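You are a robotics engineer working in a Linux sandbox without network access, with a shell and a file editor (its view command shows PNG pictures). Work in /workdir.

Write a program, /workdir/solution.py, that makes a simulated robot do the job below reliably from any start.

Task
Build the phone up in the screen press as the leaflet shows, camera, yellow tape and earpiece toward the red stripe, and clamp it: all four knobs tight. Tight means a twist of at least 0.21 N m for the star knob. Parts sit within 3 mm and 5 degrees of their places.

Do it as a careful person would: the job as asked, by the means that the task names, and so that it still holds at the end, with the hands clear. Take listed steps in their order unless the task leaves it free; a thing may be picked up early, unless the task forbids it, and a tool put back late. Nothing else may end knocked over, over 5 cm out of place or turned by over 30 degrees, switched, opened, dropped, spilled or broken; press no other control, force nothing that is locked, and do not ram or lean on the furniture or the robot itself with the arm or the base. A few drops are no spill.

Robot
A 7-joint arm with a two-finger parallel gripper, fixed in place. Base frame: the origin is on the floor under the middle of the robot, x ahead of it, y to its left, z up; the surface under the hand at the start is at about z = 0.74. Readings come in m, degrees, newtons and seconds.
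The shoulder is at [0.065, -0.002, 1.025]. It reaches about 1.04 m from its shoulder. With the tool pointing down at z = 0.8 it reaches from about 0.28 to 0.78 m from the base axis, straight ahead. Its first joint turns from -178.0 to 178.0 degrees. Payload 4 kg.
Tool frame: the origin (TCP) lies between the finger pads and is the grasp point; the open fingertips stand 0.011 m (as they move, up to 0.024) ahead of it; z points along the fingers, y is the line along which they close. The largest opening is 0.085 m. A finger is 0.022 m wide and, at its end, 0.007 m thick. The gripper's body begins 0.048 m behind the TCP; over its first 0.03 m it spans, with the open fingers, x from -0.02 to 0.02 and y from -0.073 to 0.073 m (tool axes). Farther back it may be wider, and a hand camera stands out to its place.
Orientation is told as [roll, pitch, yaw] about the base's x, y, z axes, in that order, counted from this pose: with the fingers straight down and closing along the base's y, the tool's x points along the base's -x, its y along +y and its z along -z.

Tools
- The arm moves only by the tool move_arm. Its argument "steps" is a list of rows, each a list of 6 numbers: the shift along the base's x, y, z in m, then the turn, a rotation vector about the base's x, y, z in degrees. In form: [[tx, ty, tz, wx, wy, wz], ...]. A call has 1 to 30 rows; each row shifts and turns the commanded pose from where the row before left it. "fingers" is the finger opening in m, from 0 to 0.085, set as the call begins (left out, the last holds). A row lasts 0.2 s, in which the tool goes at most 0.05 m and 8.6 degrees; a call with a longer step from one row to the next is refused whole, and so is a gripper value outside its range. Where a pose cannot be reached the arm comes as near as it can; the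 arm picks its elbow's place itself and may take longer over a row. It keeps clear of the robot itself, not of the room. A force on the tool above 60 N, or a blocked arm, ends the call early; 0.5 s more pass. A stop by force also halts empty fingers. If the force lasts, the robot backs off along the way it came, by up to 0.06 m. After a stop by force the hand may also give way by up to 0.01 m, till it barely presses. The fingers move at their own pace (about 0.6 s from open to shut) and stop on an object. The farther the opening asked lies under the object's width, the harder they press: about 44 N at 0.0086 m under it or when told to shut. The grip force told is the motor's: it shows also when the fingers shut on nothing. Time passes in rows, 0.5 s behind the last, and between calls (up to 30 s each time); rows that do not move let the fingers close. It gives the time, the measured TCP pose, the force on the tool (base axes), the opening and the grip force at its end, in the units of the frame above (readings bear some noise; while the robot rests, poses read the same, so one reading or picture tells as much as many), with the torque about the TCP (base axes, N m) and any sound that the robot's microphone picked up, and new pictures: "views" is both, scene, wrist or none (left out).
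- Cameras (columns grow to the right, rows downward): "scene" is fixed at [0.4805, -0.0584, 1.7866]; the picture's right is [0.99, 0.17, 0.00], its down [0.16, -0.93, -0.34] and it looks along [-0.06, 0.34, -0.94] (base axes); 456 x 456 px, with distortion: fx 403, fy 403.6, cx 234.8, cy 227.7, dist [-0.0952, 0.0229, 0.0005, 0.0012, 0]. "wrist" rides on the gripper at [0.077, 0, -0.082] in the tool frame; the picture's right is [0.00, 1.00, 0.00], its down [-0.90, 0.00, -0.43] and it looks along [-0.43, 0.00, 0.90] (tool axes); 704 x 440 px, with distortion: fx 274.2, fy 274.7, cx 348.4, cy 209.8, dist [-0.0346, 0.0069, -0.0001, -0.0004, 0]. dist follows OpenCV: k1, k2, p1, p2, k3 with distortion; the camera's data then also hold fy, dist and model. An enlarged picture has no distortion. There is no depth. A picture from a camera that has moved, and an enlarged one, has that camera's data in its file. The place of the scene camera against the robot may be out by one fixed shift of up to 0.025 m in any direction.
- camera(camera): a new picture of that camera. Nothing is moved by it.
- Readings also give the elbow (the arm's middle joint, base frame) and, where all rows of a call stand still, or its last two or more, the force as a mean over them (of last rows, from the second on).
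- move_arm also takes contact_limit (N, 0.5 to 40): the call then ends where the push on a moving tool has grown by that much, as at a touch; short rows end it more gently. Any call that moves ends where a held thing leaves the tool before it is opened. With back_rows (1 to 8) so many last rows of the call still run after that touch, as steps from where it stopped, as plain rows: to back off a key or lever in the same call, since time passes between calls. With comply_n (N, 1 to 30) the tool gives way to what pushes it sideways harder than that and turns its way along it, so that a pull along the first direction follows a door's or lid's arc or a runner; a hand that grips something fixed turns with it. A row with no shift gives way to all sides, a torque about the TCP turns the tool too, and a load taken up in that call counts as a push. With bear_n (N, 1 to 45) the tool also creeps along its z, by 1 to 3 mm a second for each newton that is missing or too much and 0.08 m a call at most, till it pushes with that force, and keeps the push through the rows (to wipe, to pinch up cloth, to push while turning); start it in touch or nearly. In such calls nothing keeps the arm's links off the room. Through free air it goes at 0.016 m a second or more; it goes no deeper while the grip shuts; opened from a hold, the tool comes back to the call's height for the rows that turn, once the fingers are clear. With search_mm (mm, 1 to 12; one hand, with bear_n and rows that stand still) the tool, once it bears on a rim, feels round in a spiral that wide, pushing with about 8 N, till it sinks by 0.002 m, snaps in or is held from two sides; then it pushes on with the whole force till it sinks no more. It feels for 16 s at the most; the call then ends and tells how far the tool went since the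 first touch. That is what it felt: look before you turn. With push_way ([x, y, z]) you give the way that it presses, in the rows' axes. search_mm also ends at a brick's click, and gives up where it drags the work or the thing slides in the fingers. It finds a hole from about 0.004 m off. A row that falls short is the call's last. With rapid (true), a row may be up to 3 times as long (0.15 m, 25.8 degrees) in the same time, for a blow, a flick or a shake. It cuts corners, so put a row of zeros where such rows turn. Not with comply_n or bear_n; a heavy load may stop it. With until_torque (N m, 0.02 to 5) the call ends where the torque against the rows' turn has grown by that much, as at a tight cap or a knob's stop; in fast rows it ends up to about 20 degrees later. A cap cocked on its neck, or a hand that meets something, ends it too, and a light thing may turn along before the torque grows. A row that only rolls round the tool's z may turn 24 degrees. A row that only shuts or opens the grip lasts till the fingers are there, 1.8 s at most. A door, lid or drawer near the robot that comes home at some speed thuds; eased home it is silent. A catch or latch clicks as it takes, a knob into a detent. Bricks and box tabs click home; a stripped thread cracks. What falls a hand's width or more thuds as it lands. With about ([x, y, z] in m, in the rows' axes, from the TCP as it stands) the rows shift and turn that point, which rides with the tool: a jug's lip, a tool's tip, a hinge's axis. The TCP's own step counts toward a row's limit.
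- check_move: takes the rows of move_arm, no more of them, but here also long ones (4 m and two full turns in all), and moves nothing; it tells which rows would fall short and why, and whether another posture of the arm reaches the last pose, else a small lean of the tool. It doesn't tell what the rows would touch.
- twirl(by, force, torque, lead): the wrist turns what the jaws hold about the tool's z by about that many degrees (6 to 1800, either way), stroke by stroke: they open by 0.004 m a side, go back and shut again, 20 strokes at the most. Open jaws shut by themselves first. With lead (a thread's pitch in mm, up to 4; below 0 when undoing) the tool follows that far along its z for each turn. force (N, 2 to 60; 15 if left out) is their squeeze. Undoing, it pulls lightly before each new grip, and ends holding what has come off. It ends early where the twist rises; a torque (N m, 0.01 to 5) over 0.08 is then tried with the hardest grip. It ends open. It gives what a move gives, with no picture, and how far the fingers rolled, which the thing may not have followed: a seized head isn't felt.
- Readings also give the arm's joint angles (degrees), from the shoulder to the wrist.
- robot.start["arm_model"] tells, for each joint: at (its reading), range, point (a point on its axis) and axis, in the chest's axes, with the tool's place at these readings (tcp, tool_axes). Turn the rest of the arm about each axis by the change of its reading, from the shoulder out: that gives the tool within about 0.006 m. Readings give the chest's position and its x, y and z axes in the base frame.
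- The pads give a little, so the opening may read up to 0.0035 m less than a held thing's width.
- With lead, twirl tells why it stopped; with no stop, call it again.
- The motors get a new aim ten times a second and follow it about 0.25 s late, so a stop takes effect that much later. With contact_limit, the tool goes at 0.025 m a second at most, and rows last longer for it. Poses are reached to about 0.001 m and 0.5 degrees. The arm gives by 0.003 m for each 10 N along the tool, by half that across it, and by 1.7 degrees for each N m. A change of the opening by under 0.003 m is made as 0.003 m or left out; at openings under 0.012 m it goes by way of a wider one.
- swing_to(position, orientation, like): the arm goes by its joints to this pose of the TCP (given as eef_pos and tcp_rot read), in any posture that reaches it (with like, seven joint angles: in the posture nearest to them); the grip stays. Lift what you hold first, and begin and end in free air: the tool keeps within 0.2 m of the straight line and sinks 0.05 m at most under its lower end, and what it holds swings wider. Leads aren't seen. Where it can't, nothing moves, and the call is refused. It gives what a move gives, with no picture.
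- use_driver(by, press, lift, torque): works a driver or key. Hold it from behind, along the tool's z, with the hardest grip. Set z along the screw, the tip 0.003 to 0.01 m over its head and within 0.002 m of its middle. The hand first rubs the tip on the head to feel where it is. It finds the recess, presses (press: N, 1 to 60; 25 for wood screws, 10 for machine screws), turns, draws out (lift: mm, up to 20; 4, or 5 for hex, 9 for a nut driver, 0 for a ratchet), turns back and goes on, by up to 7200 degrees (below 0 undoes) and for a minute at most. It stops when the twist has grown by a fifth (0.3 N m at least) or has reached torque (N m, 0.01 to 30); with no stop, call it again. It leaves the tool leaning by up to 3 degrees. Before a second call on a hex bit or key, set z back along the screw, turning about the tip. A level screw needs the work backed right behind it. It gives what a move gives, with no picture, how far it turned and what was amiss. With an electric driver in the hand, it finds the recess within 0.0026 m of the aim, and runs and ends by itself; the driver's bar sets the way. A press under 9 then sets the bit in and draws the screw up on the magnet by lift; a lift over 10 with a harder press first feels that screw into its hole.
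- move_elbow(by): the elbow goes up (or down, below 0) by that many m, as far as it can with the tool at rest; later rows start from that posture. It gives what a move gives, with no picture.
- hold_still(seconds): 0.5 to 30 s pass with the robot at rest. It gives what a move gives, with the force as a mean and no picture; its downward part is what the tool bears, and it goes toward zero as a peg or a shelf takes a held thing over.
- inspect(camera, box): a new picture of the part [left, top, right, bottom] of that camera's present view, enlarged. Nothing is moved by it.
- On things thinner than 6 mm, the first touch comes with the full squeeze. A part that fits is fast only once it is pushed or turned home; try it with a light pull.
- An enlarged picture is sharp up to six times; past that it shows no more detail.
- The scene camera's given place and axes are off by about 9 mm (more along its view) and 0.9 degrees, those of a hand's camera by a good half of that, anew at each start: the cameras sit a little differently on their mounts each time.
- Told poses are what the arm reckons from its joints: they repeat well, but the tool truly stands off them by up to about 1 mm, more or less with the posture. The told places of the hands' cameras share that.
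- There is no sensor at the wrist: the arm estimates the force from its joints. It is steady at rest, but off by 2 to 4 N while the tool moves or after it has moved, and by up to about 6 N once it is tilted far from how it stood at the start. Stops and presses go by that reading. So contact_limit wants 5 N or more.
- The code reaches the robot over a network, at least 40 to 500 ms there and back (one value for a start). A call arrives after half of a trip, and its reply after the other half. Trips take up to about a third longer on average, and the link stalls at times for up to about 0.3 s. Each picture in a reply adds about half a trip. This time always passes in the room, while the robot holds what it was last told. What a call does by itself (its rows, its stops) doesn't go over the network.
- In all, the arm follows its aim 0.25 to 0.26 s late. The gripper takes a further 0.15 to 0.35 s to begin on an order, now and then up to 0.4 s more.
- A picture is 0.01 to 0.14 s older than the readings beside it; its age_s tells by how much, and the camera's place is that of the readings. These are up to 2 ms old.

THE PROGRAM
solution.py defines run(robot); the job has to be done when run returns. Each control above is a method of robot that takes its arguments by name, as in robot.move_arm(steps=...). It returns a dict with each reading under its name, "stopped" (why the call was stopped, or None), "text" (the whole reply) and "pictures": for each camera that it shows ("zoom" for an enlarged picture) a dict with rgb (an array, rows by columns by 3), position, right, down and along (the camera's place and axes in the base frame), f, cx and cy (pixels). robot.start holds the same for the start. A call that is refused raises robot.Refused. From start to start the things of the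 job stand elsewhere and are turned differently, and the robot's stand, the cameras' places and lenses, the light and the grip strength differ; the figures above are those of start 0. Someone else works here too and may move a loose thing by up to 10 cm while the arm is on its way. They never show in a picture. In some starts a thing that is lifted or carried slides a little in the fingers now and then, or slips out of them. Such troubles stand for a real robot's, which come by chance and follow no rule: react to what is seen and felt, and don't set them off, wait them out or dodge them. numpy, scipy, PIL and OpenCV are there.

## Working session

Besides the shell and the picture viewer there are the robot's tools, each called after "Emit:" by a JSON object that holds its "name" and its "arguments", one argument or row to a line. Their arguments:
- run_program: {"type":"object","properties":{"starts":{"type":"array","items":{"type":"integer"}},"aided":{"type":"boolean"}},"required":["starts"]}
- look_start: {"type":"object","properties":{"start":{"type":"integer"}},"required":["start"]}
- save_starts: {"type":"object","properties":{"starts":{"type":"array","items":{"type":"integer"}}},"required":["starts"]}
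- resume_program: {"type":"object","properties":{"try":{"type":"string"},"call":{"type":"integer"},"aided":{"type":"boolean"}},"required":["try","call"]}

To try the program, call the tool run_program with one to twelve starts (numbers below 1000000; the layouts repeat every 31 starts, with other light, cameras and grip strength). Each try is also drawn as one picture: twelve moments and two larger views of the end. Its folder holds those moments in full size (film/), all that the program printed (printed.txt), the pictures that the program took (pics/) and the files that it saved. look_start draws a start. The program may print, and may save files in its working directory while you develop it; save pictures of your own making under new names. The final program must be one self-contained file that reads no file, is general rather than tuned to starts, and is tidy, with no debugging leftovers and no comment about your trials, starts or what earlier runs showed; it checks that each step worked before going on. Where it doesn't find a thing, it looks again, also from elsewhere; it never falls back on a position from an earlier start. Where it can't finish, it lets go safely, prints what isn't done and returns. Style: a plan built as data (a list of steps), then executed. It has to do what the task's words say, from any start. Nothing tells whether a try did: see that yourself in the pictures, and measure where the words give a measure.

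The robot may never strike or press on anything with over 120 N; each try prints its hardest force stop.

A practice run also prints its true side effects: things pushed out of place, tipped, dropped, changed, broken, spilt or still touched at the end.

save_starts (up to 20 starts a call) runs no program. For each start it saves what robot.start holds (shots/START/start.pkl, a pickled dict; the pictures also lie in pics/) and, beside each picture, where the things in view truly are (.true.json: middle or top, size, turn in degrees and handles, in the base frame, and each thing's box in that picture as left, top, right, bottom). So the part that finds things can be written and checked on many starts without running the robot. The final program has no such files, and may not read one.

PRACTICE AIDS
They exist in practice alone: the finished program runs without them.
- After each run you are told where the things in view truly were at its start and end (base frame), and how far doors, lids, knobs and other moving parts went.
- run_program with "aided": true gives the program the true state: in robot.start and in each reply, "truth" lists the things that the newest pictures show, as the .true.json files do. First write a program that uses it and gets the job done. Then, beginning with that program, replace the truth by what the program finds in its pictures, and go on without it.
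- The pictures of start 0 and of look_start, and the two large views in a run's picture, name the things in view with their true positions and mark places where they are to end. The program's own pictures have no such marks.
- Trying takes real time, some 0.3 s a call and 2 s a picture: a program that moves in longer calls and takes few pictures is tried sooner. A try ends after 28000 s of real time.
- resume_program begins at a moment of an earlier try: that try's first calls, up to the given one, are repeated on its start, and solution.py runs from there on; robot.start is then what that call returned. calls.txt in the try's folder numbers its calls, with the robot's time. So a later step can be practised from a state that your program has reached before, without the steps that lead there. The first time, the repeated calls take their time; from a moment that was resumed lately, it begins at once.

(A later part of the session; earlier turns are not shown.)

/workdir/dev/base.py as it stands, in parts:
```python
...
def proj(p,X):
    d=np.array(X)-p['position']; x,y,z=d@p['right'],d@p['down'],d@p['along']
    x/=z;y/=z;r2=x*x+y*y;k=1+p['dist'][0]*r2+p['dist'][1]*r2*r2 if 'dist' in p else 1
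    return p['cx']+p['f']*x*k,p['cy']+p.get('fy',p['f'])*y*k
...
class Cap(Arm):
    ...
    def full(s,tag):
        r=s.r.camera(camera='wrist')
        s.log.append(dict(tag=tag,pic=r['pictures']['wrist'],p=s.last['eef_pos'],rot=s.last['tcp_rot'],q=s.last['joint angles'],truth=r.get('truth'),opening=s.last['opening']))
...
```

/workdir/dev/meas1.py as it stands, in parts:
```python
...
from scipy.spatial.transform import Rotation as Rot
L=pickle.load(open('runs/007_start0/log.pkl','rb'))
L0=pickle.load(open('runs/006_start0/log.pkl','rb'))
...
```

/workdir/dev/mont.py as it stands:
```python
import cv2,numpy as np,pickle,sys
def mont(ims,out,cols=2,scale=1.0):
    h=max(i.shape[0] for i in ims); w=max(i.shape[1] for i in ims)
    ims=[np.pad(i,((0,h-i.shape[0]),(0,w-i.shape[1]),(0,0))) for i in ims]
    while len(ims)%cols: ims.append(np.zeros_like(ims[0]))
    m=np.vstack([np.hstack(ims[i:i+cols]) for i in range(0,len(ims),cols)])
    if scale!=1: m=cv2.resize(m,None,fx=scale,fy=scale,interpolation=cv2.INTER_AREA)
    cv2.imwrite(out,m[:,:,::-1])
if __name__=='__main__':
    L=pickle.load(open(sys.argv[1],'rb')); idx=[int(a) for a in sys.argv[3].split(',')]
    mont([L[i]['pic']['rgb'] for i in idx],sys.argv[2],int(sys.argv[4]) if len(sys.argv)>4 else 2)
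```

Emit:
{"name": "run_program", "arguments": {
  "starts": [13]
}}

```text
start 13: the program ran to its end; ended at 9 s after 8 calls; force stops 0; side effects: none; picture: runs/008_start13/film.png
truly, at the start (base frame, m): gold phone housing middle [0.253, 0.294, 0.76], turned -44.0 degrees; blue logic board middle [0.169, 0.418, 0.758], turned -44.0 degrees; flat phone battery middle [0.245, 0.497, 0.758], turned -44.0 degrees; new phone screen middle [0.316, 0.359, 0.758], turned -44.0 degrees; orange pressure pad middle [0.378, 0.423, 0.76], turned -44.0 degrees; blue corner stop middle [0.32, 0.111, 0.751], turned 6.0 degrees; blue corner stop middle [0.807, 0.027, 0.759], turned 161.0 degrees; blue corner stop middle [0.476, 0.041, 0.751], turned -43.0 degrees; blue corner stop middle [0.586, -0.134, 0.746], turned -163.0 degrees; clamp bar middle [0.624, 0.119, 0.761], turned -45.0 degrees; clamp bar middle [0.663, 0.079, 0.761], turned -45.0 degrees; yellow spacer middle [0.615, -0.052, 0.753], turned 50.0 degrees; yellow spacer middle [0.677, -0.012, 0.753], turned 140.0 degrees; yellow spacer middle [0.452, 0.07, 0.745], turned 128.0 degrees; yellow spacer middle [0.469, -0.005, 0.749], turned -78.0 degrees; star knob middle [0.525, 0.332, 0.75], turned 121.0 degrees
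truly, at the end (base frame, m): gold phone housing middle [0.253, 0.294, 0.76], turned -44.0 degrees; blue logic board middle [0.169, 0.418, 0.758], turned -44.0 degrees; flat phone battery middle [0.245, 0.497, 0.758], turned -44.0 degrees; new phone screen middle [0.316, 0.359, 0.758], turned -44.0 degrees; orange pressure pad middle [0.378, 0.423, 0.76], turned -44.0 degrees; blue corner stop middle [0.32, 0.111, 0.751], turned 6.0 degrees; blue corner stop middle [0.807, 0.027, 0.759], turned 161.0 degrees; blue corner stop middle [0.476, 0.041, 0.751], turned -43.0 degrees; blue corner stop middle [0.586, -0.134, 0.746], turned -163.0 degrees; clamp bar middle [0.624, 0.119, 0.761], turned -45.0 degrees; clamp bar middle [0.663, 0.079, 0.761], turned -45.0 degrees; yellow spacer middle [0.615, -0.052, 0.753], turned 50.0 degrees; yellow spacer middle [0.677, -0.012, 0.753], turned 140.0 degrees; yellow spacer middle [0.452, 0.07, 0.745], turned 128.0 degrees; yellow spacer middle [0.469, -0.005, 0.749], turned -78.0 degrees; star knob middle [0.525, 0.332, 0.75], turned 121.0 degrees
113.94472389121336 [ 0.8591 -0.6785  1.1187]
OFF [ 0.58 -0.05  1.  ] -66.05527610878664 0 [0.569, -0.0626, 1.0003] [0.2, 0.0, -53.0] [28.2, 68.9, 114.6, 76.9, -73.1, 117.4, -175.5] None
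OFF [ 0.58 -0.05  1.  ] -66.05527610878664 0 [0.5688, -0.0629, 1.0004] [0.3, 0.0, -53.0] [28.1, 68.8, 114.5, 76.9, -73.0, 117.4, -175.5] None
OFF [ 0.58 -0.05  1.  ] -66.05527610878664 0 [0.568, -0.0632, 1.0007] [0.3, 0.0, -53.0] [28.1, 68.8, 114.5, 77.0, -72.9, 117.3, -175.3] None
OFF [ 0.58 -0.05  1.  ] -156.05527610878664 0 [0.5671, -0.0638, 0.9994] [0.2, -0.5, -53.5] [28.5, 69.0, 114.9, 77.7, -72.8, 116.9, -175.4] None
```

```bash
cd /workdir; cat > dev/grip1.py <<'EOF'
import sys; sys.path.insert(0,'dev')
from base import *
from mont import mont
import glob
L=pickle.load(open(sorted(glob.glob('runs/*start13'))[-1]+'/log.pkl','rb'))
ims=[]
for k,l in enumerate(L):
    # rectify on the tool's yz (or xz) plane, 2.5 px per mm
    s=np.arange(-120,120,0.4); z=np.arange(-260,40,0.4); S,Z=np.meshgrid(s,z)
    P=np.stack([0*S,S,Z] if k<3 else [S,0*S,Z],-1).reshape(-1,3)/1000@l['R'].T+l['p']
    p=l['pic']; d=P-p['position']; u=p['cx']+p['f']*(d@p['right'])/(d@p['along']); v=p['cy']+p['f']*(d@p['down'])/(d@p['along'])
    im=cv2.remap(p['rgb'],u.reshape(S.shape).astype('f4'),v.reshape(S.shape).astype('f4'),cv2.INTER_CUBIC)
    im=(255*(im/255.)**0.6).astype('u1')
    for g in range(-120,120,20):
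        cv2.line(im,(int((g+120)*2.5),0),(int((g+120)*2.5),750),(255,255,0),1); cv2.putText(im,str(g),(int((g+120)*2.5),740),0,.4,(255,0,0))
    for g in range(-260,40,20):
        cv2.line(im,(0,int((g+260)*2.5)),(600,int((g+260)*2.5)),(255,255,0),1); cv2.putText(im,str(g),(0,int((g+260)*2.5)),0,.4,(255,0,0))
    ims.append(im); print(l['opening'])
mont([ims[0],ims[1],ims[3]],'dev/m.png',3)
EOF
python3 dev/grip1.py
```

```text
0.0851
0.0213
0.0553
0.0213
```

View /workdir/dev/m.png

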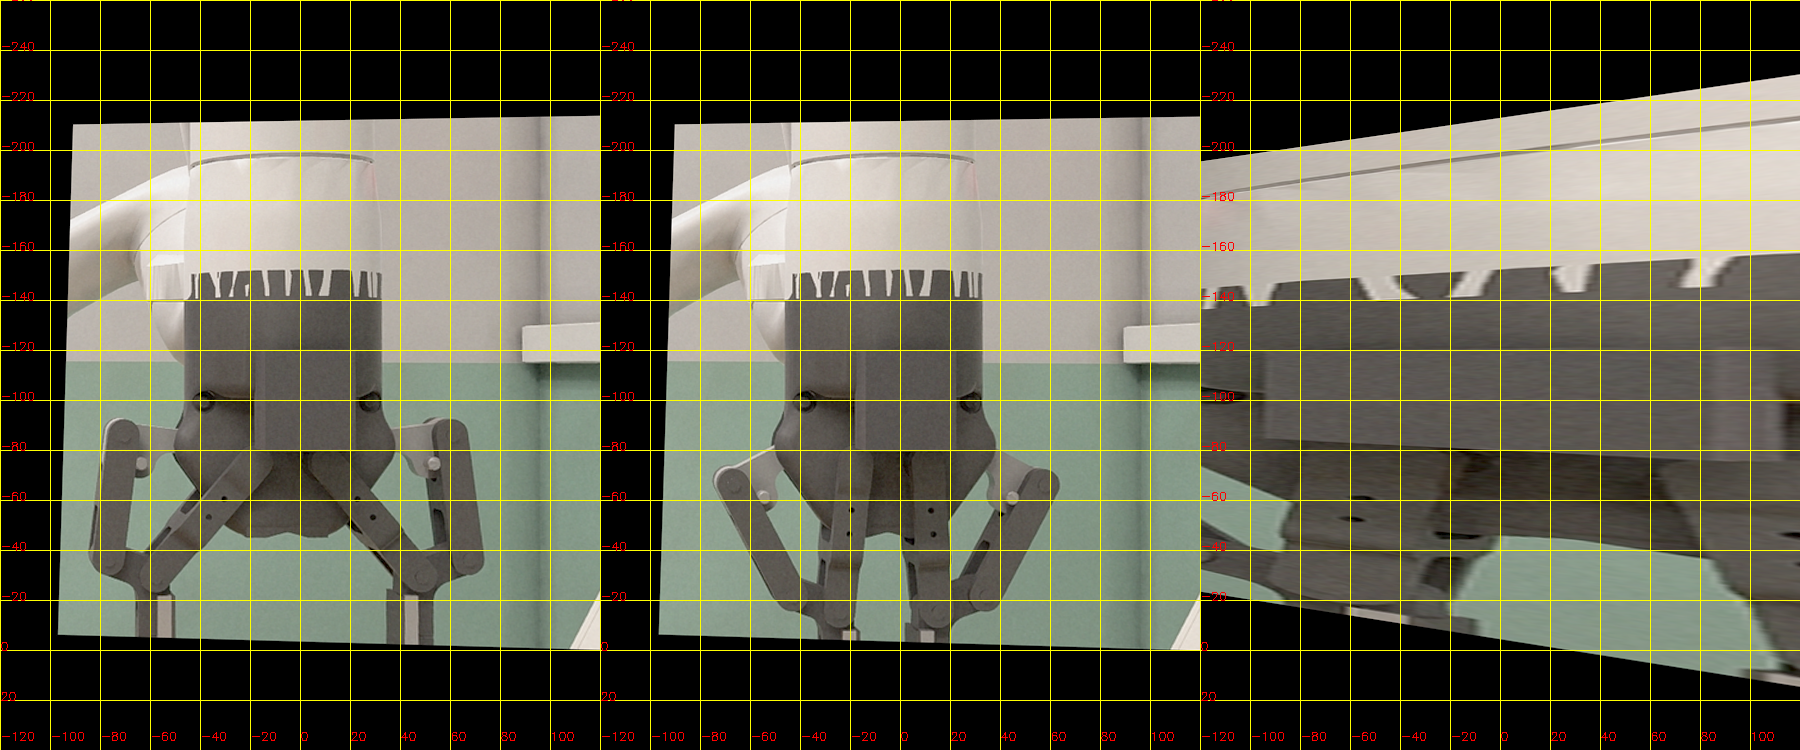

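```bash
cd /workdir; cat > src/00_head.py <<'EOF'
"""Build the phone up in the screen press and clamp it.

The job is a list of steps (PLAN). Every step finds its part with the hand camera, fits a
model of it to the pictures, grips it, measures how it sits in the fingers, sets it in and
looks at the result. Lengths are in metres and angles in degrees; shapes are given in mm.
"""
from dataclasses import dataclass, field
from functools import lru_cache

import cv2
import numpy as np
from scipy.optimize import least_squares
from scipy.spatial import ConvexHull
from scipy.spatial.transform import Rotation

MM = 0.001
X, Y, Z = np.eye(3)


class Trouble(Exception):
    """A step did not work out."""


EOF
cat > src/10_geometry.py <<'EOF'
# ---------------------------------------------------------------- geometry

def unit(v):
    v = np.asarray(v, float)
    return v / np.maximum(np.linalg.norm(v, axis=-1, keepdims=True), 1e-12)


def turn(axis, degrees):
    return cv2.Rodrigues(unit(axis) * np.radians(degrees))[0]


def rotvec(R):
    return Rotation.from_matrix(R).as_rotvec()


def pose(R=np.eye(3), p=(0, 0, 0)):
    T = np.eye(4)
    T[:3, :3], T[:3, 3] = R, p
    return T


def flat(x, y, z=0.0, yaw=0.0):
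    return pose(turn(Z, yaw), (x, y, z))


def inv(T):
    return pose(T[:3, :3].T, -T[:3, :3].T @ T[:3, 3])


def apply(T, points):
    return np.asarray(points, float) @ T[:3, :3].T + T[:3, 3]


def shifted(T, by):
    return pose(T[:3, :3], T[:3, 3] + by)


def nudged(T, d):
    """T after a shift d[:3] and a turn d[3:] (radians) about its own origin, in outer axes."""
    return pose(cv2.Rodrigues(np.array(d[3:], float))[0] @ T[:3, :3], T[:3, 3] + d[:3])


def difference(A, B):
    """The d for which nudged(B, d) is A."""
    return np.r_[A[:3, 3] - B[:3, 3], rotvec(A[:3, :3] @ B[:3, :3].T)]


def apart(A, B):
    d = difference(A, B)
    return np.linalg.norm(d[:3]), np.degrees(np.linalg.norm(d[3:]))


def angle(a, b):
    return np.degrees(np.arccos(np.clip(unit(a) @ unit(b), -1, 1)))


def heading(v):
    return np.degrees(np.arctan2(v[1], v[0]))


def aligning(a, b):
    """The least turn that brings direction a to direction b."""
    axis = np.cross(a, b)
    if np.linalg.norm(axis) < 1e-9:
        axis = np.cross(a, X if abs(unit(a)[0]) < 0.9 else Y)
    return turn(axis, angle(a, b))


def levelled(T):
    return pose(aligning(T[:3, 2], Z) @ T[:3, :3], T[:3, 3])


def rect(x0, x1, y0, y1, z):
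    return np.array([[x0, y0, z], [x1, y0, z], [x1, y1, z], [x0, y1, z]], float) * MM


def circle(x, y, radius, z, n=32):
    a = np.arange(n) * 2 * np.pi / n
    return np.c_[x + radius * np.cos(a), y + radius * np.sin(a), np.full(n, z)] * MM


def rounded(half_x, half_y, radius, z):
    a = np.radians(np.linspace(0, 90, 5))
    corners = [(1, 1), (-1, 1), (-1, -1), (1, -1)]
    return np.vstack([np.c_[sx * (half_x - radius) + radius * np.cos(a + k * np.pi / 2),
                            sy * (half_y - radius) + radius * np.sin(a + k * np.pi / 2),
                            np.full(5, z)] for k, (sx, sy) in enumerate(corners)]) * MM


class Solid:
    """A convex body, given by rings of corner points; `tint` is the channel it stands out in."""

    def __init__(self, *rings, tint=None):
        self.points, self.tint = np.vstack(rings), tint
        self.planes = np.unique(ConvexHull(self.points).equations.round(7), axis=0)

    def hides(self, eye, points, margin=-0.12 * MM):
        """Which points lie behind the body or in it, as seen from the eye."""
        start = self.planes[:, :3] @ eye + self.planes[:, 3] - margin
        slope = (points - eye) @ self.planes[:, :3].T
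        slope[np.abs(slope) < 1e-12] = 1e-12
        t = -start / slope
        enter = np.where(slope < 0, t, 0).max(1)
        leave = np.where(slope > 0, t, 1).min(1)
        return np.maximum(enter, 0) < np.minimum(leave, 1)


def block(x0, x1, y0, y1, z0, z1, tint=None):
    return Solid(rect(x0, x1, y0, y1, z0), rect(x0, x1, y0, y1, z1), tint=tint)


def cylinder(x, y, radius, z0, z1, tint=None, n=32):
    return Solid(circle(x, y, radius, z0, n), circle(x, y, radius, z1, n), tint=tint)


@dataclass
class Mark:
    """A flat patch, counter-clockwise about its face's normal, that stands out in a channel."""
    ring: np.ndarray
    tint: str
    sides: tuple = None


@dataclass
class Shape:
    solids: list
    marks: list = field(default_factory=list)
    pitch: float = 1.5 * MM

    def __post_init__(self):
        self.points = np.vstack([s.points for s in self.solids])
        self.middle = (self.points.min(0) + self.points.max(0)) / 2
        self.radius = np.linalg.norm(self.points - self.middle, axis=1).max()


EOF
cat > src/20_vision.py <<'EOF'
# ---------------------------------------------------------------- pictures

def _ratio(a, b):
    return (a - b) / (a + b + 16)


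CHANNELS = {
    'light': lambda r, g, b: np.log(r + g + b + 40) / 3,
    'dark': lambda r, g, b: -np.log(r + g + b + 40) / 3,
    'blue': lambda r, g, b: _ratio(b, 0.75 * g + 0.25 * r),
    'yellow': lambda r, g, b: _ratio(np.minimum(g, 1.2 * r), b),
    'red': lambda r, g, b: _ratio(r, g),
    'warm': lambda r, g, b: _ratio(r, b),
    'grey': lambda r, g, b: -np.hypot(r - 1.06 * g, b - 0.96 * g) / (r + g + 16),
}


class View:
    """A picture with its camera. `mount` corrects the told camera pose, in the camera's axes."""

    def __init__(self, picture, mount=np.eye(4), hand=()):
        self.rgb = picture['rgb']
        self.size = np.array(self.rgb.shape[1::-1])
        axes = np.column_stack([picture['right'], picture['down'], picture['along']])
        self.told = pose(Rotation.from_matrix(axes).as_matrix(), picture['position'])
        self.T = self.told @ mount
        self.f = np.array([picture['f'], picture.get('fy', picture['f'])])
        self.c = np.array([picture['cx'], picture['cy']])
        self.dist = np.array(picture.get('dist', np.zeros(5)), float)
        self.hand = list(hand)
        self._cache = {}

    @property
    def eye(self):
        return self.T[:3, 3]

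    def project(self, points):
        d = (np.asarray(points, float) - self.eye) @ self.T[:3, :3]
        depth = np.maximum(d[..., 2], 1e-4)
        x, y = d[..., 0] / depth, d[..., 1] / depth
        if self.dist.any():
            k1, k2, p1, p2, k3 = self.dist
            r2 = np.minimum(x * x + y * y, 3.0)
            gain = 1 + r2 * (k1 + r2 * (k2 + r2 * k3))
            x, y = (x * gain + 2 * p1 * x * y + p2 * (r2 + 2 * x * x),
                    y * gain + 2 * p2 * x * y + p1 * (r2 + 2 * y * y))
        return np.stack([x, y], -1) * self.f + self.c

    def rays(self, pixels):
        pixels = (np.asarray(pixels, float).reshape(-1, 1, 2) - self.c) / self.f
        xy = cv2.undistortPoints(pixels, np.eye(3), self.dist)[:, 0]
        return unit(np.c_[xy, np.ones(len(xy))] @ self.T[:3, :3].T)

    def on_level(self, pixels, z):
        rays = self.rays(pixels)
        return self.eye + rays * (z - self.eye[2]) / np.minimum(rays[:, 2:], -1e-3)

    def scale(self, point):
        """Pixels per metre at a point."""
        return self.f[0] / max((point - self.eye) @ self.T[:3, 2], 0.01)

    def shows(self, pixels, border=0):
        return ((pixels >= border) & (pixels <= self.size - 1 - border)).all(-1)

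    def smooth(self, blur):
        if ('rgb', blur) not in self._cache:
            self._cache['rgb', blur] = cv2.GaussianBlur(self.rgb.astype(np.float32), (0, 0), blur)
        return self._cache['rgb', blur]

    def channel(self, tint, blur=0.8):
        if (tint, blur) not in self._cache:
            rgb = self.smooth(blur)
            if tint == 'any':
                colour = [CHANNELS[c](*cv2.split(rgb)) for c in ('light', 'red', 'warm')]
                self._cache[tint, blur] = np.dstack(colour)
            else:
                self._cache[tint, blur] = CHANNELS[tint](*cv2.split(rgb))
        return self._cache[tint, blur]

    def sample(self, image, pixels):
        pixels = pixels.astype(np.float32)
        return cv2.remap(image, pixels[..., 0], pixels[..., 1], cv2.INTER_LINEAR,
                         borderMode=cv2.BORDER_REPLICATE)

    def cover(self, placed, grow=0):
        """The mask of the pixels that placed solids, [(solid, pose), ...], cover."""
        mask = np.zeros(self.rgb.shape[:2], np.uint8)
        for solid, T in placed:
            pixels = np.clip(self.project(apply(T, solid.points)), -5000, 5000)
            cv2.fillConvexPoly(mask, cv2.convexHull(np.int32(np.round(pixels * 8))), 1, shift=3)
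        if grow:
            mask = cv2.dilate(mask, np.ones((2 * grow + 1,) * 2, np.uint8))
        return mask > 0


def placed(shape, T):
    return [(solid, T) for solid in shape.solids]


def along_ring(ring, pitch, sides=None):
    """Evenly spread points on a closed ring, and the ring's direction at each."""
    steps = np.roll(ring, -1, 0) - ring
    ends = np.cumsum(np.linalg.norm(steps, axis=1))
    count = max(16, int(ends[-1] / pitch))
    at = (np.arange(count) + 0.5) * ends[-1] / count
    side = np.searchsorted(ends, at)
    if sides is not None:
        at, side = at[np.isin(side, sides)], side[np.isin(side, sides)]
    way = unit(steps[side])
    return ring[side] + steps[side] - way * (ends[side] - at)[:, None], way


def edges_in_view(shape, T, view, others=()):
    """Visible points on a shape's edges: (points, pixels, outward normals, channels)."""
    eye = apply(inv(T), view.eye)
    points, ways, tints = [], [], []
    for solid in shape.solids:
        if solid.tint:
            pixels = view.project(apply(T, solid.points)).astype(np.float32)
            ring = solid.points[cv2.convexHull(pixels, clockwise=True, returnPoints=False)[:, 0]]
            if len(ring) < 3:
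                continue
            p, way = along_ring(ring, shape.pitch)
            outside = p + unit(np.cross(way, eye - p)) * 0.4 * MM
            free = np.ones(len(p), bool)
            for other in shape.solids:
                if other is not solid:
                    reach = 2.0 if other.tint == solid.tint else 1.0
                    free &= ~other.hides(eye, eye + (outside - eye) * reach, 0)
            points.append(p[free]), ways.append(way[free]), tints.append([solid.tint] * free.sum())
    for mark in shape.marks:
        normal = unit(np.cross(mark.ring, np.roll(mark.ring, -1, 0)).sum(0))
        if normal @ unit(eye - mark.ring.mean(0)) > 0.15:
            p, way = along_ring(mark.ring, shape.pitch, mark.sides)
            free = ~np.any([solid.hides(eye, p) for solid in shape.solids], 0)
            points.append(p[free]), ways.append(way[free]), tints.append([mark.tint] * free.sum())
    if not points:
        return np.zeros((0, 3)), np.zeros((0, 2)), np.zeros((0, 2)), np.zeros(0, str)
    points, ways, tints = np.vstack(points), np.vstack(ways), np.array(sum(tints, []), str)
    world = apply(T, points)
    pixels = view.project(world)
    tangent = view.project(apply(T, points + ways * 0.1 * MM)) - pixels
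    keep = view.shows(pixels, 4)
    for solid, where in list(others) + view.hand:
        back = inv(where)
        keep &= ~solid.hides(apply(back, view.eye), apply(back, world), 0.4 * MM)
    normals = unit(np.c_[-tangent[:, 1], tangent[:, 0]])
    return points[keep], pixels[keep], normals[keep], tints[keep]


def find_edges(view, pixels, normals, tints, reach):
    """For each point, the offset (pixels) to the edge along its normal and the edge's contrast."""
    step = max(0.5, reach / 14)
    blur = next((b for b in (0.7, 1.4, 2.8) if b >= step), 5.6)
    span = max(1, int(round(1.3 * blur / step)))
    half = int(np.ceil(reach / step)) + 1
    offsets = np.arange(-half - span, half + span + 1) * step
    sideways = np.c_[normals[:, 1], -normals[:, 0]] * 1.5 * blur
    line = pixels[:, None] + normals[:, None] * offsets[:, None]
    drop = np.zeros((len(pixels), 2 * half + 1))
    for tint in set(tints):
        some = tints == tint
        image = view.channel(tint.lstrip('-'), blur)
        profile = sum(view.sample(image, line[some] + k * sideways[some, None]) for k in (-1, 0, 1)) / 3
        change = profile[:, :-2 * span] - profile[:, 2 * span:]
        sign = -1 if tint.startswith('-') else 1
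        drop[some] = np.linalg.norm(change, axis=2) if tint == 'any' else sign * change
    offsets = offsets[span + 1:-span - 1]
    before, here, after = drop[:, :-2], drop[:, 1:-1], drop[:, 2:]
    peaks = np.where((here >= before) & (here > after), np.maximum(here, 0), 0)
    best = (np.sqrt(peaks) * np.exp(-0.5 * (offsets / reach) ** 2)).argmax(1)
    a, b, c = (v[np.arange(len(best)), best] for v in (before, here, after))
    fine = np.clip(0.5 * (a - c) / np.minimum(a - 2 * b + c, -1e-9), -0.5, 0.5)
    return offsets[best] + fine * step, peaks[np.arange(len(best)), best]


@dataclass
class Matches:
    """Edge points of a shape, each with the line in a picture that it was found on."""
    view: View
    points: np.ndarray
    normals: np.ndarray
    lines: np.ndarray
    weights: np.ndarray
    scale: float

    def errors(self, T):
        pixels = self.view.project(apply(T, self.points))
        return ((pixels * self.normals).sum(1) - self.lines) / self.scale


def match(shape, T, view, reach, others=()):
    points, pixels, normals, tints = edges_in_view(shape, T, view, others)
    scale = view.scale(apply(T, shape.middle))
    offsets, contrast = np.zeros((2, len(points)))
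    if len(points):
        offsets, contrast = find_edges(view, pixels, normals, tints, max(reach * scale, 2.0))
    weights = np.clip((contrast - 0.012) / 0.04, 0, 1)
    return Matches(view, points, normals, (pixels * normals).sum(1) + offsets, weights, scale)


@dataclass
class Fit:
    T: np.ndarray
    score: float
    count: int


def belief(T, shift, spin, axes=np.eye(3)):
    """A prior: pose T, within so many mm along and so many degrees about each of the axes."""
    stiff = np.zeros((6, 6))
    stiff[:3, :3] = (axes / (np.array(shift) * MM)).T
    stiff[3:, 3:] = (axes / np.radians(spin)).T
    return T, stiff


def fit(shape, T, views, reaches=(4, 2, 1, 0.5), prior=None, others=()):
    """Refine a pose until the shape's edges lie on those in the pictures (reaches in mm)."""
    centre, stiff = prior or belief(T, (30, 30, 30), (60, 60, 60))
    for reach in np.array(reaches) * MM:
        found = [match(shape, T, view, reach, others) for view in views]
        weights = np.concatenate([m.weights for m in found])
        pixel = np.concatenate([np.full(len(m.points), 1 / m.scale) for m in found])
        if weights.sum() < 6:
            return Fit(T, 0.0, len(weights))

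        def errors(T):
            return np.concatenate([m.errors(T) for m in found])

        for tolerance in (0.6, 0.35, 0.2, 0.2):
            e = errors(T)
            J = np.column_stack([(errors(nudged(T, d)) - e) / 1e-5 for d in np.eye(6) * 1e-5])
            width = np.maximum(reach * tolerance, 0.6 * pixel)
            w = weights / (1 + (e / width) ** 2) ** 2 / (0.25 * MM + pixel + 0.3 * reach) ** 2
            H = J.T @ (J * w[:, None]) + stiff.T @ stiff
            T = nudged(T, -np.linalg.solve(H, J.T @ (w * e) + stiff.T @ stiff @ difference(T, centre)))
    good = (np.abs(errors(T)) < 0.12 * MM + 0.7 * pixel) & (weights > 0.15)
    return Fit(T, good.mean(), len(good))


EOF
cat > dev/viz.py <<'EOF'
import cv2,numpy as np,pickle,glob,os,sys
sys.path.insert(0,'/workdir/dev')
from mont import mont
def load(upto='99'):
    src=''.join(open(f).read() for f in sorted(glob.glob('/workdir/src/*.py')) if os.path.basename(f)[:2]<=upto)
    open('/workdir/dev/_sol.py','w').write(src)
    import importlib,_sol; importlib.reload(_sol); return _sol
def overlay(S,view,items,others=(),gamma=0.7,reach=None):
    im=np.ascontiguousarray((255*(view.rgb/255.)**gamma).astype('u1'))
    for shape,T in items:
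        p,px,n,t=S.edges_in_view(shape,T,view,others)
        for a,b in zip(px,n):
            cv2.circle(im,tuple(np.int32(a*16)),14,(0,255,0),-1,cv2.LINE_AA,4)
        if reach:
            m=S.match(shape,T,view,reach*1e-3,others); e=m.errors(T)*m.scale
            for a,b,k,w in zip(px,n,e,m.weights):
                if w<0.15: cv2.circle(im,tuple(np.int32(a*16)),24,(255,0,255),-1,cv2.LINE_AA,4)
                else: cv2.line(im,tuple(np.int32(a*16)),tuple(np.int32((a-b*k)*16)),(255,0,0),1,cv2.LINE_AA,4)
    return im
def rectify(S,view,T,x0,x1,y0,y1,z,res=8,grid=10):
    xs=np.arange(x0,x1,1/res); ys=np.arange(y1,y0,-1/res); A,B=np.meshgrid(xs,ys)
    im=view.sample(view.rgb,view.project(S.apply(T,np.stack([A,B,0*A+z],-1)*1e-3)))
    im=np.ascontiguousarray((255*(im/255.)**0.7).astype('u1'))
    if grid:
        for g in range(int(np.ceil(x0/grid))*grid,int(x1),grid):
            u=int(round((g-x0)*res)); im[::4,u]=(255,255,0); cv2.putText(im,str(g),(u+1,10),0,.35,(255,0,0))
        for g in range(int(np.ceil(y0/grid))*grid,int(y1),grid):
            u=min(int(round((y1-g)*res)),len(ys)-1); im[u,::4]=(255,255,0); cv2.putText(im,str(g),(0,u-1),0,.35,(255,0,0))
    return im
EOF
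cat > dev/meas2.py <<'EOF'
import sys; sys.path.insert(0,'/workdir/dev')
from viz import *
S=load('29'); from _sol import *
L=pickle.load(open('runs/007_start0/log.pkl','rb'))[:9]+pickle.load(open('runs/006_start0/log.pkl','rb'))[:11]
def press(g):
    hx,hy,h,r0,r1,ry,x0,x1,py,sx,sy,sr,sz=g
    marks=[Mark(rect(a*hx-h,a*hx+h,b*hy-h,b*hy+h,0),'dark') for a in(-1,1) for b in(-1,1)]+[Mark(rect(r0,r1,-ry,ry,0.1),'red'),Mark(rect(x0,x1,-py,py,0),'any')]
    marks+=[Mark(circle(a*sx,b*sy,sr,sz,16),'any') for a in(-1,1) for b in(-1,1)]
    return Shape([block(x0,x1,-py,py,-20,0)]+[cylinder(a*sx,b*sy,4,0,44,n=12) for a in(-1,1) for b in(-1,1)],marks,pitch=2*MM)
g=[64,32,3.3,77,89,60,-93,93,64,31,46,3.3,45]
T0=flat(0.4733,0.360,0.762,-45)
V=[View(l['pic']) for l in L]
ims=[]
for k in (0,3):
    f=fit(press(g),T0,[V[k]],(4,3,2,1,1,0.5)); print(f.score,f.T[:3,3],heading(f.T[:3,0]),angle(f.T[:3,2],Z))
    ims.append(overlay(S,V[k],[(press(g),f.T)],reach=2))
mont(ims,'dev/m.png',2)
EOF
python3 dev/meas2.py
```

```text
0.9004065040650406 [0.47330968 0.35996268 0.76476079] -44.85578495798478 0.7628201954633395
0.8306306306306306 [0.47332506 0.35994269 0.76335944] -44.84968546728416 0.4206166541169585
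```

View /workdir/dev/m.png

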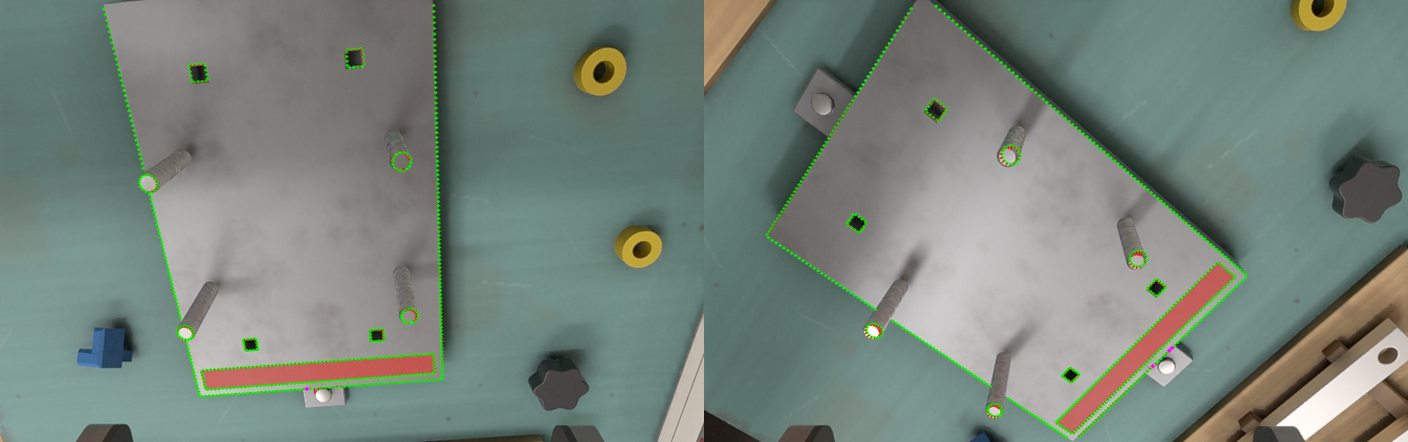

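```bash
cd /workdir; cat > dev/bundle.py <<'EOF'
import numpy as np,copy
from scipy.optimize import least_squares
from _sol import *
def bundle(build,g,T,V,mount=np.eye(4),free_mount=False,fixed=(),reaches=(2,1,0.6,0.4),sig=(0.4e-3,0.0012),level=True,verbose=True,zprior=None,others=()):
    g=np.array(g,float); n=len(V); D=np.zeros((n,6)); free=[i for i in range(len(g)) if i not in fixed]
    def setv(mount,D):
        for v,d in zip(V,D): v.T=nudged(v.told@mount,d)
    for reach in reaches:
        setv(mount,D); sh=build(g); obs=[]
        for v in V:
            p,px,nn,t=edges_in_view(sh,T,v,others); m=match(sh,T,v,reach*MM,others); e=m.errors(T)*m.scale
            obs.append((px-nn*e[:,None],nn,m.weights,m.scale))
        def assoc(sh):
            out=[]
            for v,(m,nn,w,sc) in zip(V,obs):
                p,px,n2,t=edges_in_view(sh,T,v,others)
                d=np.linalg.norm(m[:,None]-px[None],axis=2)+30*(1-nn@n2.T); j=d.argmin(1); out.append((p[j],n2[j]))
            return out
        def res(A,T):
            return np.concatenate([((v.project(apply(T,p))-m)*n2).sum(1) for v,(m,nn,w,sc),(p,n2) in zip(V,obs,A)])
        W0=np.concatenate([o[2] for o in obs]); SC=np.concatenate([np.full(len(o[2]),o[3]) for o in obs])
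        for it in range(3):
            setv(mount,D); A=assoc(build(g)); e=res(A,T); J=[]
            for i in free:
                g2=g.copy(); g2[i]+=0.03; c=(res(assoc(build(g2)),T)-e)/0.03; c[np.abs(c)>3*SC*MM]=0; J.append(c)
            for d in np.eye(6)*1e-5: J.append((res(A,nudged(T,d))-e)/1e-5)
            for d in np.eye(6)*1e-5:
                setv(nudged(mount,d),D); J.append((res(A,T)-e)/1e-5)
            idx=np.concatenate([np.full(len(o[2]),k) for k,o in enumerate(obs)]); JD=np.zeros((len(e),n,6))
            for a,d in enumerate(np.eye(6)*1e-5):
                setv(mount,D+d); JD[np.arange(len(e)),idx,a]=(res(A,T)-e)/1e-5
            J=np.c_[np.array(J).T,JD.reshape(len(e),-1)]
            w=W0/(1+(e/np.maximum(0.6,reach*MM*SC*0.25))**2)**2/0.6**2
            k=len(free); P=np.r_[np.full(k,1/3.),np.zeros(6),np.full(6,1e-3 if free_mount else 1e7),np.tile([1/sig[0]]*3+[1/sig[1]]*3,n)]; r0=np.r_[np.zeros(k+12),D.ravel()]
            if level is not False:
                P[k+3:k+5]=3e3; r0[k+3:k+5]=np.cross(Z,T[:3,2])[:2]
            if zprior: P[k+2]=1e5; r0[k+2]=T[2,3]-zprior
            H=J.T@(J*w[:,None])+np.diag(P**2); x=-np.linalg.solve(H,J.T@(w*e)+P**2*r0)
            g[free]+=x[:k]; T=nudged(T,x[k:k+6]); mount=nudged(mount,x[k+6:k+12]); D=D+x[k+12:].reshape(n,6)
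    setv(mount,D)
    if verbose:
        print('g',np.round(g,2).tolist()); print('T',T[:3,3].round(5),'yaw',heading(T[:3,0]).round(2),'tilt',angle(T[:3,2],Z).round(2),'med px',np.median(np.abs(e)).round(2),'inl',(np.abs(e)<1).mean().round(2))
    return g,T,mount,D
EOF
cat >> dev/meas2.py <<'EOF'
from bundle import bundle
np.set_printoptions(suppress=True,precision=3,linewidth=150)
g,T,mount,D=bundle(press,g,T0,V,free_mount=True,reaches=(4,2,1,0.6))
print(mount[:3,3]*1e3,np.degrees(rotvec(mount[:3,:3]))); print(np.c_[D[:,:3]*1e3,np.degrees(D[:,3:])])
pickle.dump((mount,T),open('dev/mount0.pkl','wb'))
EOF
python3 dev/meas2.py
```

```text
0.9004065040650406 [0.47330968 0.35996268 0.76476079] -44.85578495798478 0.7628201954633395
0.8306306306306306 [0.47332506 0.35994269 0.76335944] -44.84968546728416 0.4206166541169585
g [65.5, 32.54, 3.18, 78.95, 90.81, 61.86, -94.87, 94.82, 65.89, 31.93, 46.93, 3.06, 47.35]
T [0.473 0.36  0.759] yaw -44.98 tilt 0.02 med px 0.12 inl 0.99
[ 3.969 -2.135 -2.394] [-0.148 -0.615 -0.047]
[[ 0.031  0.026 -0.159 -0.006  0.044 -0.004]
 [-0.087  0.084  0.107  0.033  0.038  0.022]
 [ 0.129  0.171  0.144  0.054 -0.049  0.032]
 [-0.054  0.009 -0.051  0.039  0.028  0.001]
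 [-0.015  0.187  0.032 -0.001 -0.002  0.009]
 [ 0.168 -0.038  0.308 -0.016  0.025 -0.018]
 [-0.317 -0.043 -0.169  0.003  0.006  0.009]
 [ 0.141  0.118  0.048 -0.014 -0.009  0.008]
 [ 0.124 -0.275 -0.082 -0.014 -0.021 -0.031]
 [-0.018 -0.051 -0.252  0.052 -0.003 -0.021]
 [ 0.045  0.026 -0.174  0.007  0.029 -0.006]
 [ 0.275  0.021  0.292  0.015  0.007 -0.007]
 [-0.248  0.091 -0.04   0.002 -0.002  0.002]
 [-0.217 -0.089 -0.237  0.01   0.001  0.014]
 [-0.018  0.111  0.228 -0.04  -0.006 -0.014]
 [-0.078 -0.034 -0.177  0.017 -0.013 -0.017]
 [ 0.17  -0.088 -0.119  0.039 -0.012  0.012]
 [ 0.107 -0.096  0.121  0.043  0.039 -0.006]
 [-0.027 -0.16   0.187 -0.053  0.041 -0.021]
 [-0.109  0.027 -0.006 -0.005 -0.008  0.047]]
```

```bash
cd /workdir; cat > dev/meas3.py <<'EOF'
import sys; sys.path.insert(0,'/workdir/dev')
from viz import *
S=load('29'); from _sol import *
from bundle import bundle
np.set_printoptions(suppress=True,precision=4,linewidth=150)
L=pickle.load(open('runs/007_start0/log.pkl','rb')); L6=pickle.load(open('runs/006_start0/log.pkl','rb'))
mount,TP=pickle.load(open('dev/mount0.pkl','rb'))
def views(tag,six=True): return [View(l['pic'],mount) for l in L+(L6 if six else []) if l['tag']==tag]
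TH=flat(0.224,0.453,0.756,-53);TB=flat(0.16,0.588,0.756,-53);TA=flat(0.248,0.654,0.756,-53);TS=flat(0.296,0.507,0.756,-53);TD=flat(0.368,0.561,0.756,-53)
if __name__=='__main__':
    a=rectify(S,views('housing')[0],TH,-68,68,-34,34,8,5.2); a2=rectify(S,views('housing')[0],TH,-68,68,-34,34,1.5,5.2)
    b=np.hstack([rectify(S,views('board')[0],TB,-30,30,-34,34,1,5.2),rectify(S,views('battery')[0],TA,-38,38,-34,34,5,5.2)])
    c=rectify(S,views('screen')[0],TS,-68,68,-34,34,3,5.2)
    mont([a,a2,b,c],'dev/m.png',2)
EOF
python3 dev/meas3.py
```

```text
(no output)
```

View /workdir/dev/m.png

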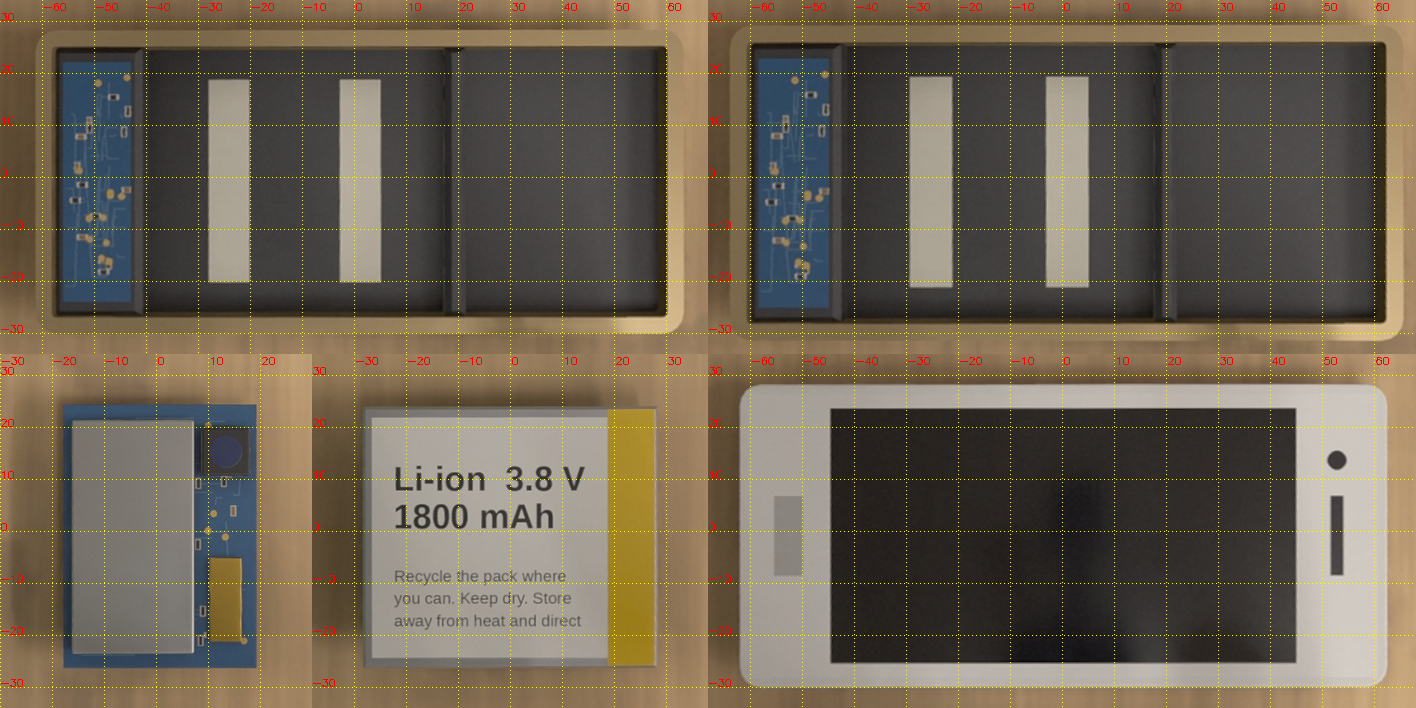

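```bash
cd /workdir; cat > dev/meas4.py <<'EOF'
from meas3 import *
ims=[]
def housing(g):
    hx,hy,hz,ix,iy,fz,a0,a1,b0,b1,sy,p0,p1,py,pz,r0,r1,rz,e1=g
    sol=[block(-hx,hx,-hy,hy,0,fz-.1),block(-hx+3,hx-3,iy,hy,0,hz),block(-hx+3,hx-3,-hy,-iy,0,hz),block(ix,hx,-hy+3,hy-3,0,hz),block(-hx,-ix,-hy+3,hy-3,0,hz),block(r0,r1,-iy,iy,0,rz),block(-ix,-41,-iy,iy,0,pz-.1)]
    return Shape(sol,[Mark(rounded(hx,hy,4,hz),'any'),Mark(rect(-ix,ix,-iy,iy,hz),'any'),Mark(rect(a0,a1,-sy,sy,fz),'light'),Mark(rect(b0,b1,-sy,sy,fz),'light'),Mark(rect(p0,p1,-py,py,pz),'blue'),Mark(rect(r0,r1,-iy,iy,rz),'any',(1,3))])
V=views('housing'); g,T,_,D=bundle(housing,[62,29,8,58.8,25.8,1.5,-29,-21,-3.5,4.5,20,-57,-43,23,6,18.3,19.8,6.5,0],shifted(TH,[.001,-.0008,0]),V,mount); ims+=[overlay(S,V[1],[(housing(g),T)],reach=1)]
def board(g):
    hx,hy,t,c0,c1,cy,cz,k0,k1,k2,k3,kz,m0,m1,m2,m3,mz=g
    return Shape([block(-hx,hx,-hy,hy,0,t,'blue'),block(c0,c1,-cy,cy,t,cz),block(k0,k1,k2,k3,t,kz),block(m0,m1,m2,m3,t,mz)],[Mark(rect(c0,c1,-cy,cy,cz),'any'),Mark(rect(k0,k1,k2,k3,kz),'any'),Mark(rect(m0,m1,m2,m3,mz),'any')],pitch=MM)
V=views('board'); g,T,_,D=bundle(board,[18.5,25,1,-16.5,6.5,22,4,8,17,12,21,4,9.5,15.5,-20,-4,2],shifted(TB,[0,-.001,0]),V,mount); ims+=[overlay(S,V[2],[(board(g),T)],reach=1)]
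def battery(g):
    hx,hy,t,l0,ly,y0,y1,yy=g
    return Shape([block(-hx,hx,-hy,hy,0,t-.01,'any')],[Mark(rect(l0,y0,-ly,ly,t),'any',(0,2,3)),Mark(rect(y0,y1,-yy,yy,t),'yellow')])
V=views('battery',0); g,T,_,D=bundle(battery,[28.5,25,5,-26.5,23,19,28,24.7],shifted(TA,[-.001,-.001,0]),V,mount); ims+=[overlay(S,V[2],[(battery(g),T)],reach=1)]
def screen(g):
    hx,hy,t,r,d0,d1,dy,e0,e1,ey,h0,h1,h2,cx,cy,cr=g
    return Shape([Solid(rounded(hx,hy,r,0),rounded(hx,hy,r,t-.01),tint='any')],[Mark(rect(d0,d1,-dy,dy,t),'dark'),Mark(rect(e0,e1,-ey,ey,t),'dark'),Mark(rect(h0,h1,-h2,h2,t),'dark'),Mark(circle(cx,cy,cr,t,16),'dark')])
V=views('screen',0); g,T,_,D=bundle(screen,[62,29,3,4,-45,45,24.5,51.3,53.8,7.5,-55.5,-50,7.5,52.5,14.5,1.9],shifted(TS,[0,-.001,0]),V,mount); ims+=[overlay(S,V[2],[(screen(g),T)],reach=1)]
def pad(g):
    return Shape([block(-g[0],g[0],-g[1],g[1],0,g[2],'red')])
V=views('pad',0); g,T,_,D=bundle(pad,[62,29,9],TD,V,mount); ims+=[overlay(S,V[2],[(pad(g),T)],reach=1)]
def bar(g):
    hx,hy,t,y,r=g
    return Shape([block(-hx,hx,-hy,hy,0,t-.01)],[Mark(rect(-hx,hx,-hy,hy,t),'any'),Mark(circle(0,y,r,t),'any'),Mark(circle(0,-y,r,t),'any')])
V=views('bars',0); g,T,_,D=bundle(bar,[10,60,10,47,5],flat(.624,.26,.756,-45),V,mount); ims+=[overlay(S,V[0],[(bar(g),T)],reach=1)]
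def spacer(g):
    R,r,t=g
    return Shape([cylinder(0,0,R,0,t-.01,'yellow')],[Mark(circle(0,0,r,t),'dark'),Mark(circle(0,0,R,t),'light')],pitch=.7*MM)
V=views('spacer',0); g,T,_,D=bundle(spacer,[9.2,4.5,10],flat(.540,.049,.74,-45),V,mount,zprior=0.74)
mont(ims,'dev/m.png',2)
EOF
cd dev; cd ..; PYTHONPATH=dev python3 dev/meas4.py
```

```text
Traceback (most recent call last):
  File "/workdir/dev/meas4.py", line 1, in <module>
    from meas3 import *
  File "/workdir/dev/meas3.py", line 2, in <module>
    from viz import *
  File "/workdir/dev/viz.py", line 1, in <module>
    import cv2,numpy as np,pickle,glob,os,sys
ModuleNotFoundError: No module named 'cv2'
```

View /workdir/dev/m.png

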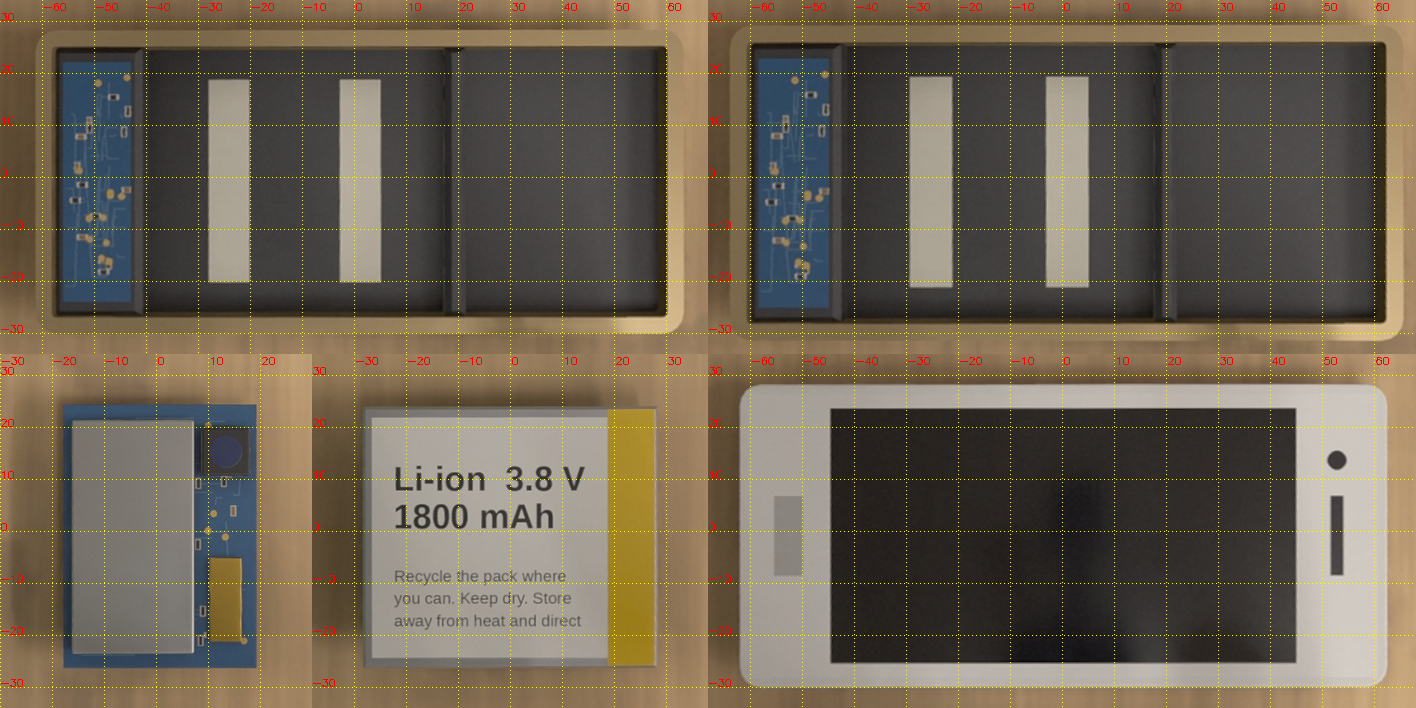

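```bash
cd /workdir; python3 dev/meas4.py
```

```text
g [62.57, 29.33, 9.96, 59.34, 26.08, 4.22, -30.34, -22.03, -4.13, 4.17, 20.26, -58.3, -44.11, 23.39, 9.05, 17.73, 19.53, 7.67, 0.0]
T [0.2244 0.4515 0.7536] yaw -52.96 tilt 0.02 med px 0.19 inl 0.89
g [18.36, 25.1, 1.2, -16.46, 6.51, 21.97, 3.83, 7.68, 17.17, 11.49, 20.58, 2.78, 9.39, 15.6, -20.01, -3.9, 2.25]
T [0.1597 0.587  0.7575] yaw -53.01 tilt 0.02 med px 0.27 inl 0.91
g [28.24, 25.04, 3.41, -26.4, 23.3, 19.35, 28.19, 24.63]
T [0.2469 0.6536 0.7572] yaw -52.97 tilt 0.0 med px 0.22 inl 0.82
g [61.59, 28.84, 3.34, 4.02, -44.15, 44.2, 24.14, 50.94, 53.13, 7.49, -54.96, -49.53, 7.57, 52.04, 14.33, 1.7]
T [0.2956 0.5062 0.7576] yaw -52.98 tilt 0.02 med px 0.11 inl 0.99
g [61.49, 28.82, 8.66]
T [0.3676 0.5605 0.7572] yaw -52.97 tilt 0.0 med px 0.11 inl 0.94
g [9.93, 59.77, 10.36, 46.98, 4.77]
T [0.6234 0.2594 0.7565] yaw -44.93 tilt 0.0 med px 0.13 inl 1.0
g [9.59, 4.6, 9.96]
T [0.5402 0.0481 0.74  ] yaw -44.71 tilt 0.01 med px 0.29 inl 0.91
```

```bash
cd /workdir; sed -i 's/shifted(TH,\[.001,-.0008,0\]),V,mount)/shifted(TH,[.0005,-.0008,0.001]),V,mount,fixed=(0,1,2),sig=(1e-3,.002))/; s/shifted(TS,\[0,-.001,0\]),V,mount)/shifted(TS,[0,-.001,0]),V,mount,fixed=(0,1),sig=(1e-3,.002))/; s/bundle(pad,\[62,29,9\],TD,V,mount)/bundle(pad,[62,29,9],TD,V,mount,fixed=(0,),sig=(1e-3,.002))/' dev/meas4.py; python3 dev/meas4.py
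```

```text
g [62.0, 29.0, 8.0, 58.77, 25.78, 2.23, -30.05, -21.81, -4.08, 4.14, 20.06, -57.77, -43.73, 23.14, 7.13, 17.71, 19.47, 7.08, 0.0]
T [0.224  0.4521 0.757 ] yaw -52.96 tilt 0.01 med px 0.14 inl 0.97
g [18.36, 25.1, 1.2, -16.46, 6.51, 21.97, 3.83, 7.68, 17.17, 11.49, 20.58, 2.78, 9.39, 15.6, -20.01, -3.9, 2.25]
T [0.1597 0.587  0.7575] yaw -53.01 tilt 0.02 med px 0.27 inl 0.91
g [28.24, 25.04, 3.41, -26.4, 23.3, 19.35, 28.19, 24.63]
T [0.2469 0.6536 0.7572] yaw -52.97 tilt 0.0 med px 0.22 inl 0.82
g [62.0, 29.0, 3.38, 4.03, -44.44, 44.48, 24.29, 51.27, 53.48, 7.55, -55.32, -49.86, 7.61, 52.37, 14.42, 1.71]
T [0.2961 0.5062 0.7568] yaw -52.99 tilt 0.01 med px 0.11 inl 0.99
g [62.0, 29.06, 8.7]
T [0.3683 0.5604 0.7561] yaw -52.97 tilt 0.0 med px 0.11 inl 0.94
g [9.93, 59.77, 10.36, 46.98, 4.77]
T [0.6234 0.2594 0.7565] yaw -44.93 tilt 0.0 med px 0.13 inl 1.0
g [9.59, 4.6, 9.96]
T [0.5402 0.0481 0.74  ] yaw -44.71 tilt 0.01 med px 0.29 inl 0.91
```

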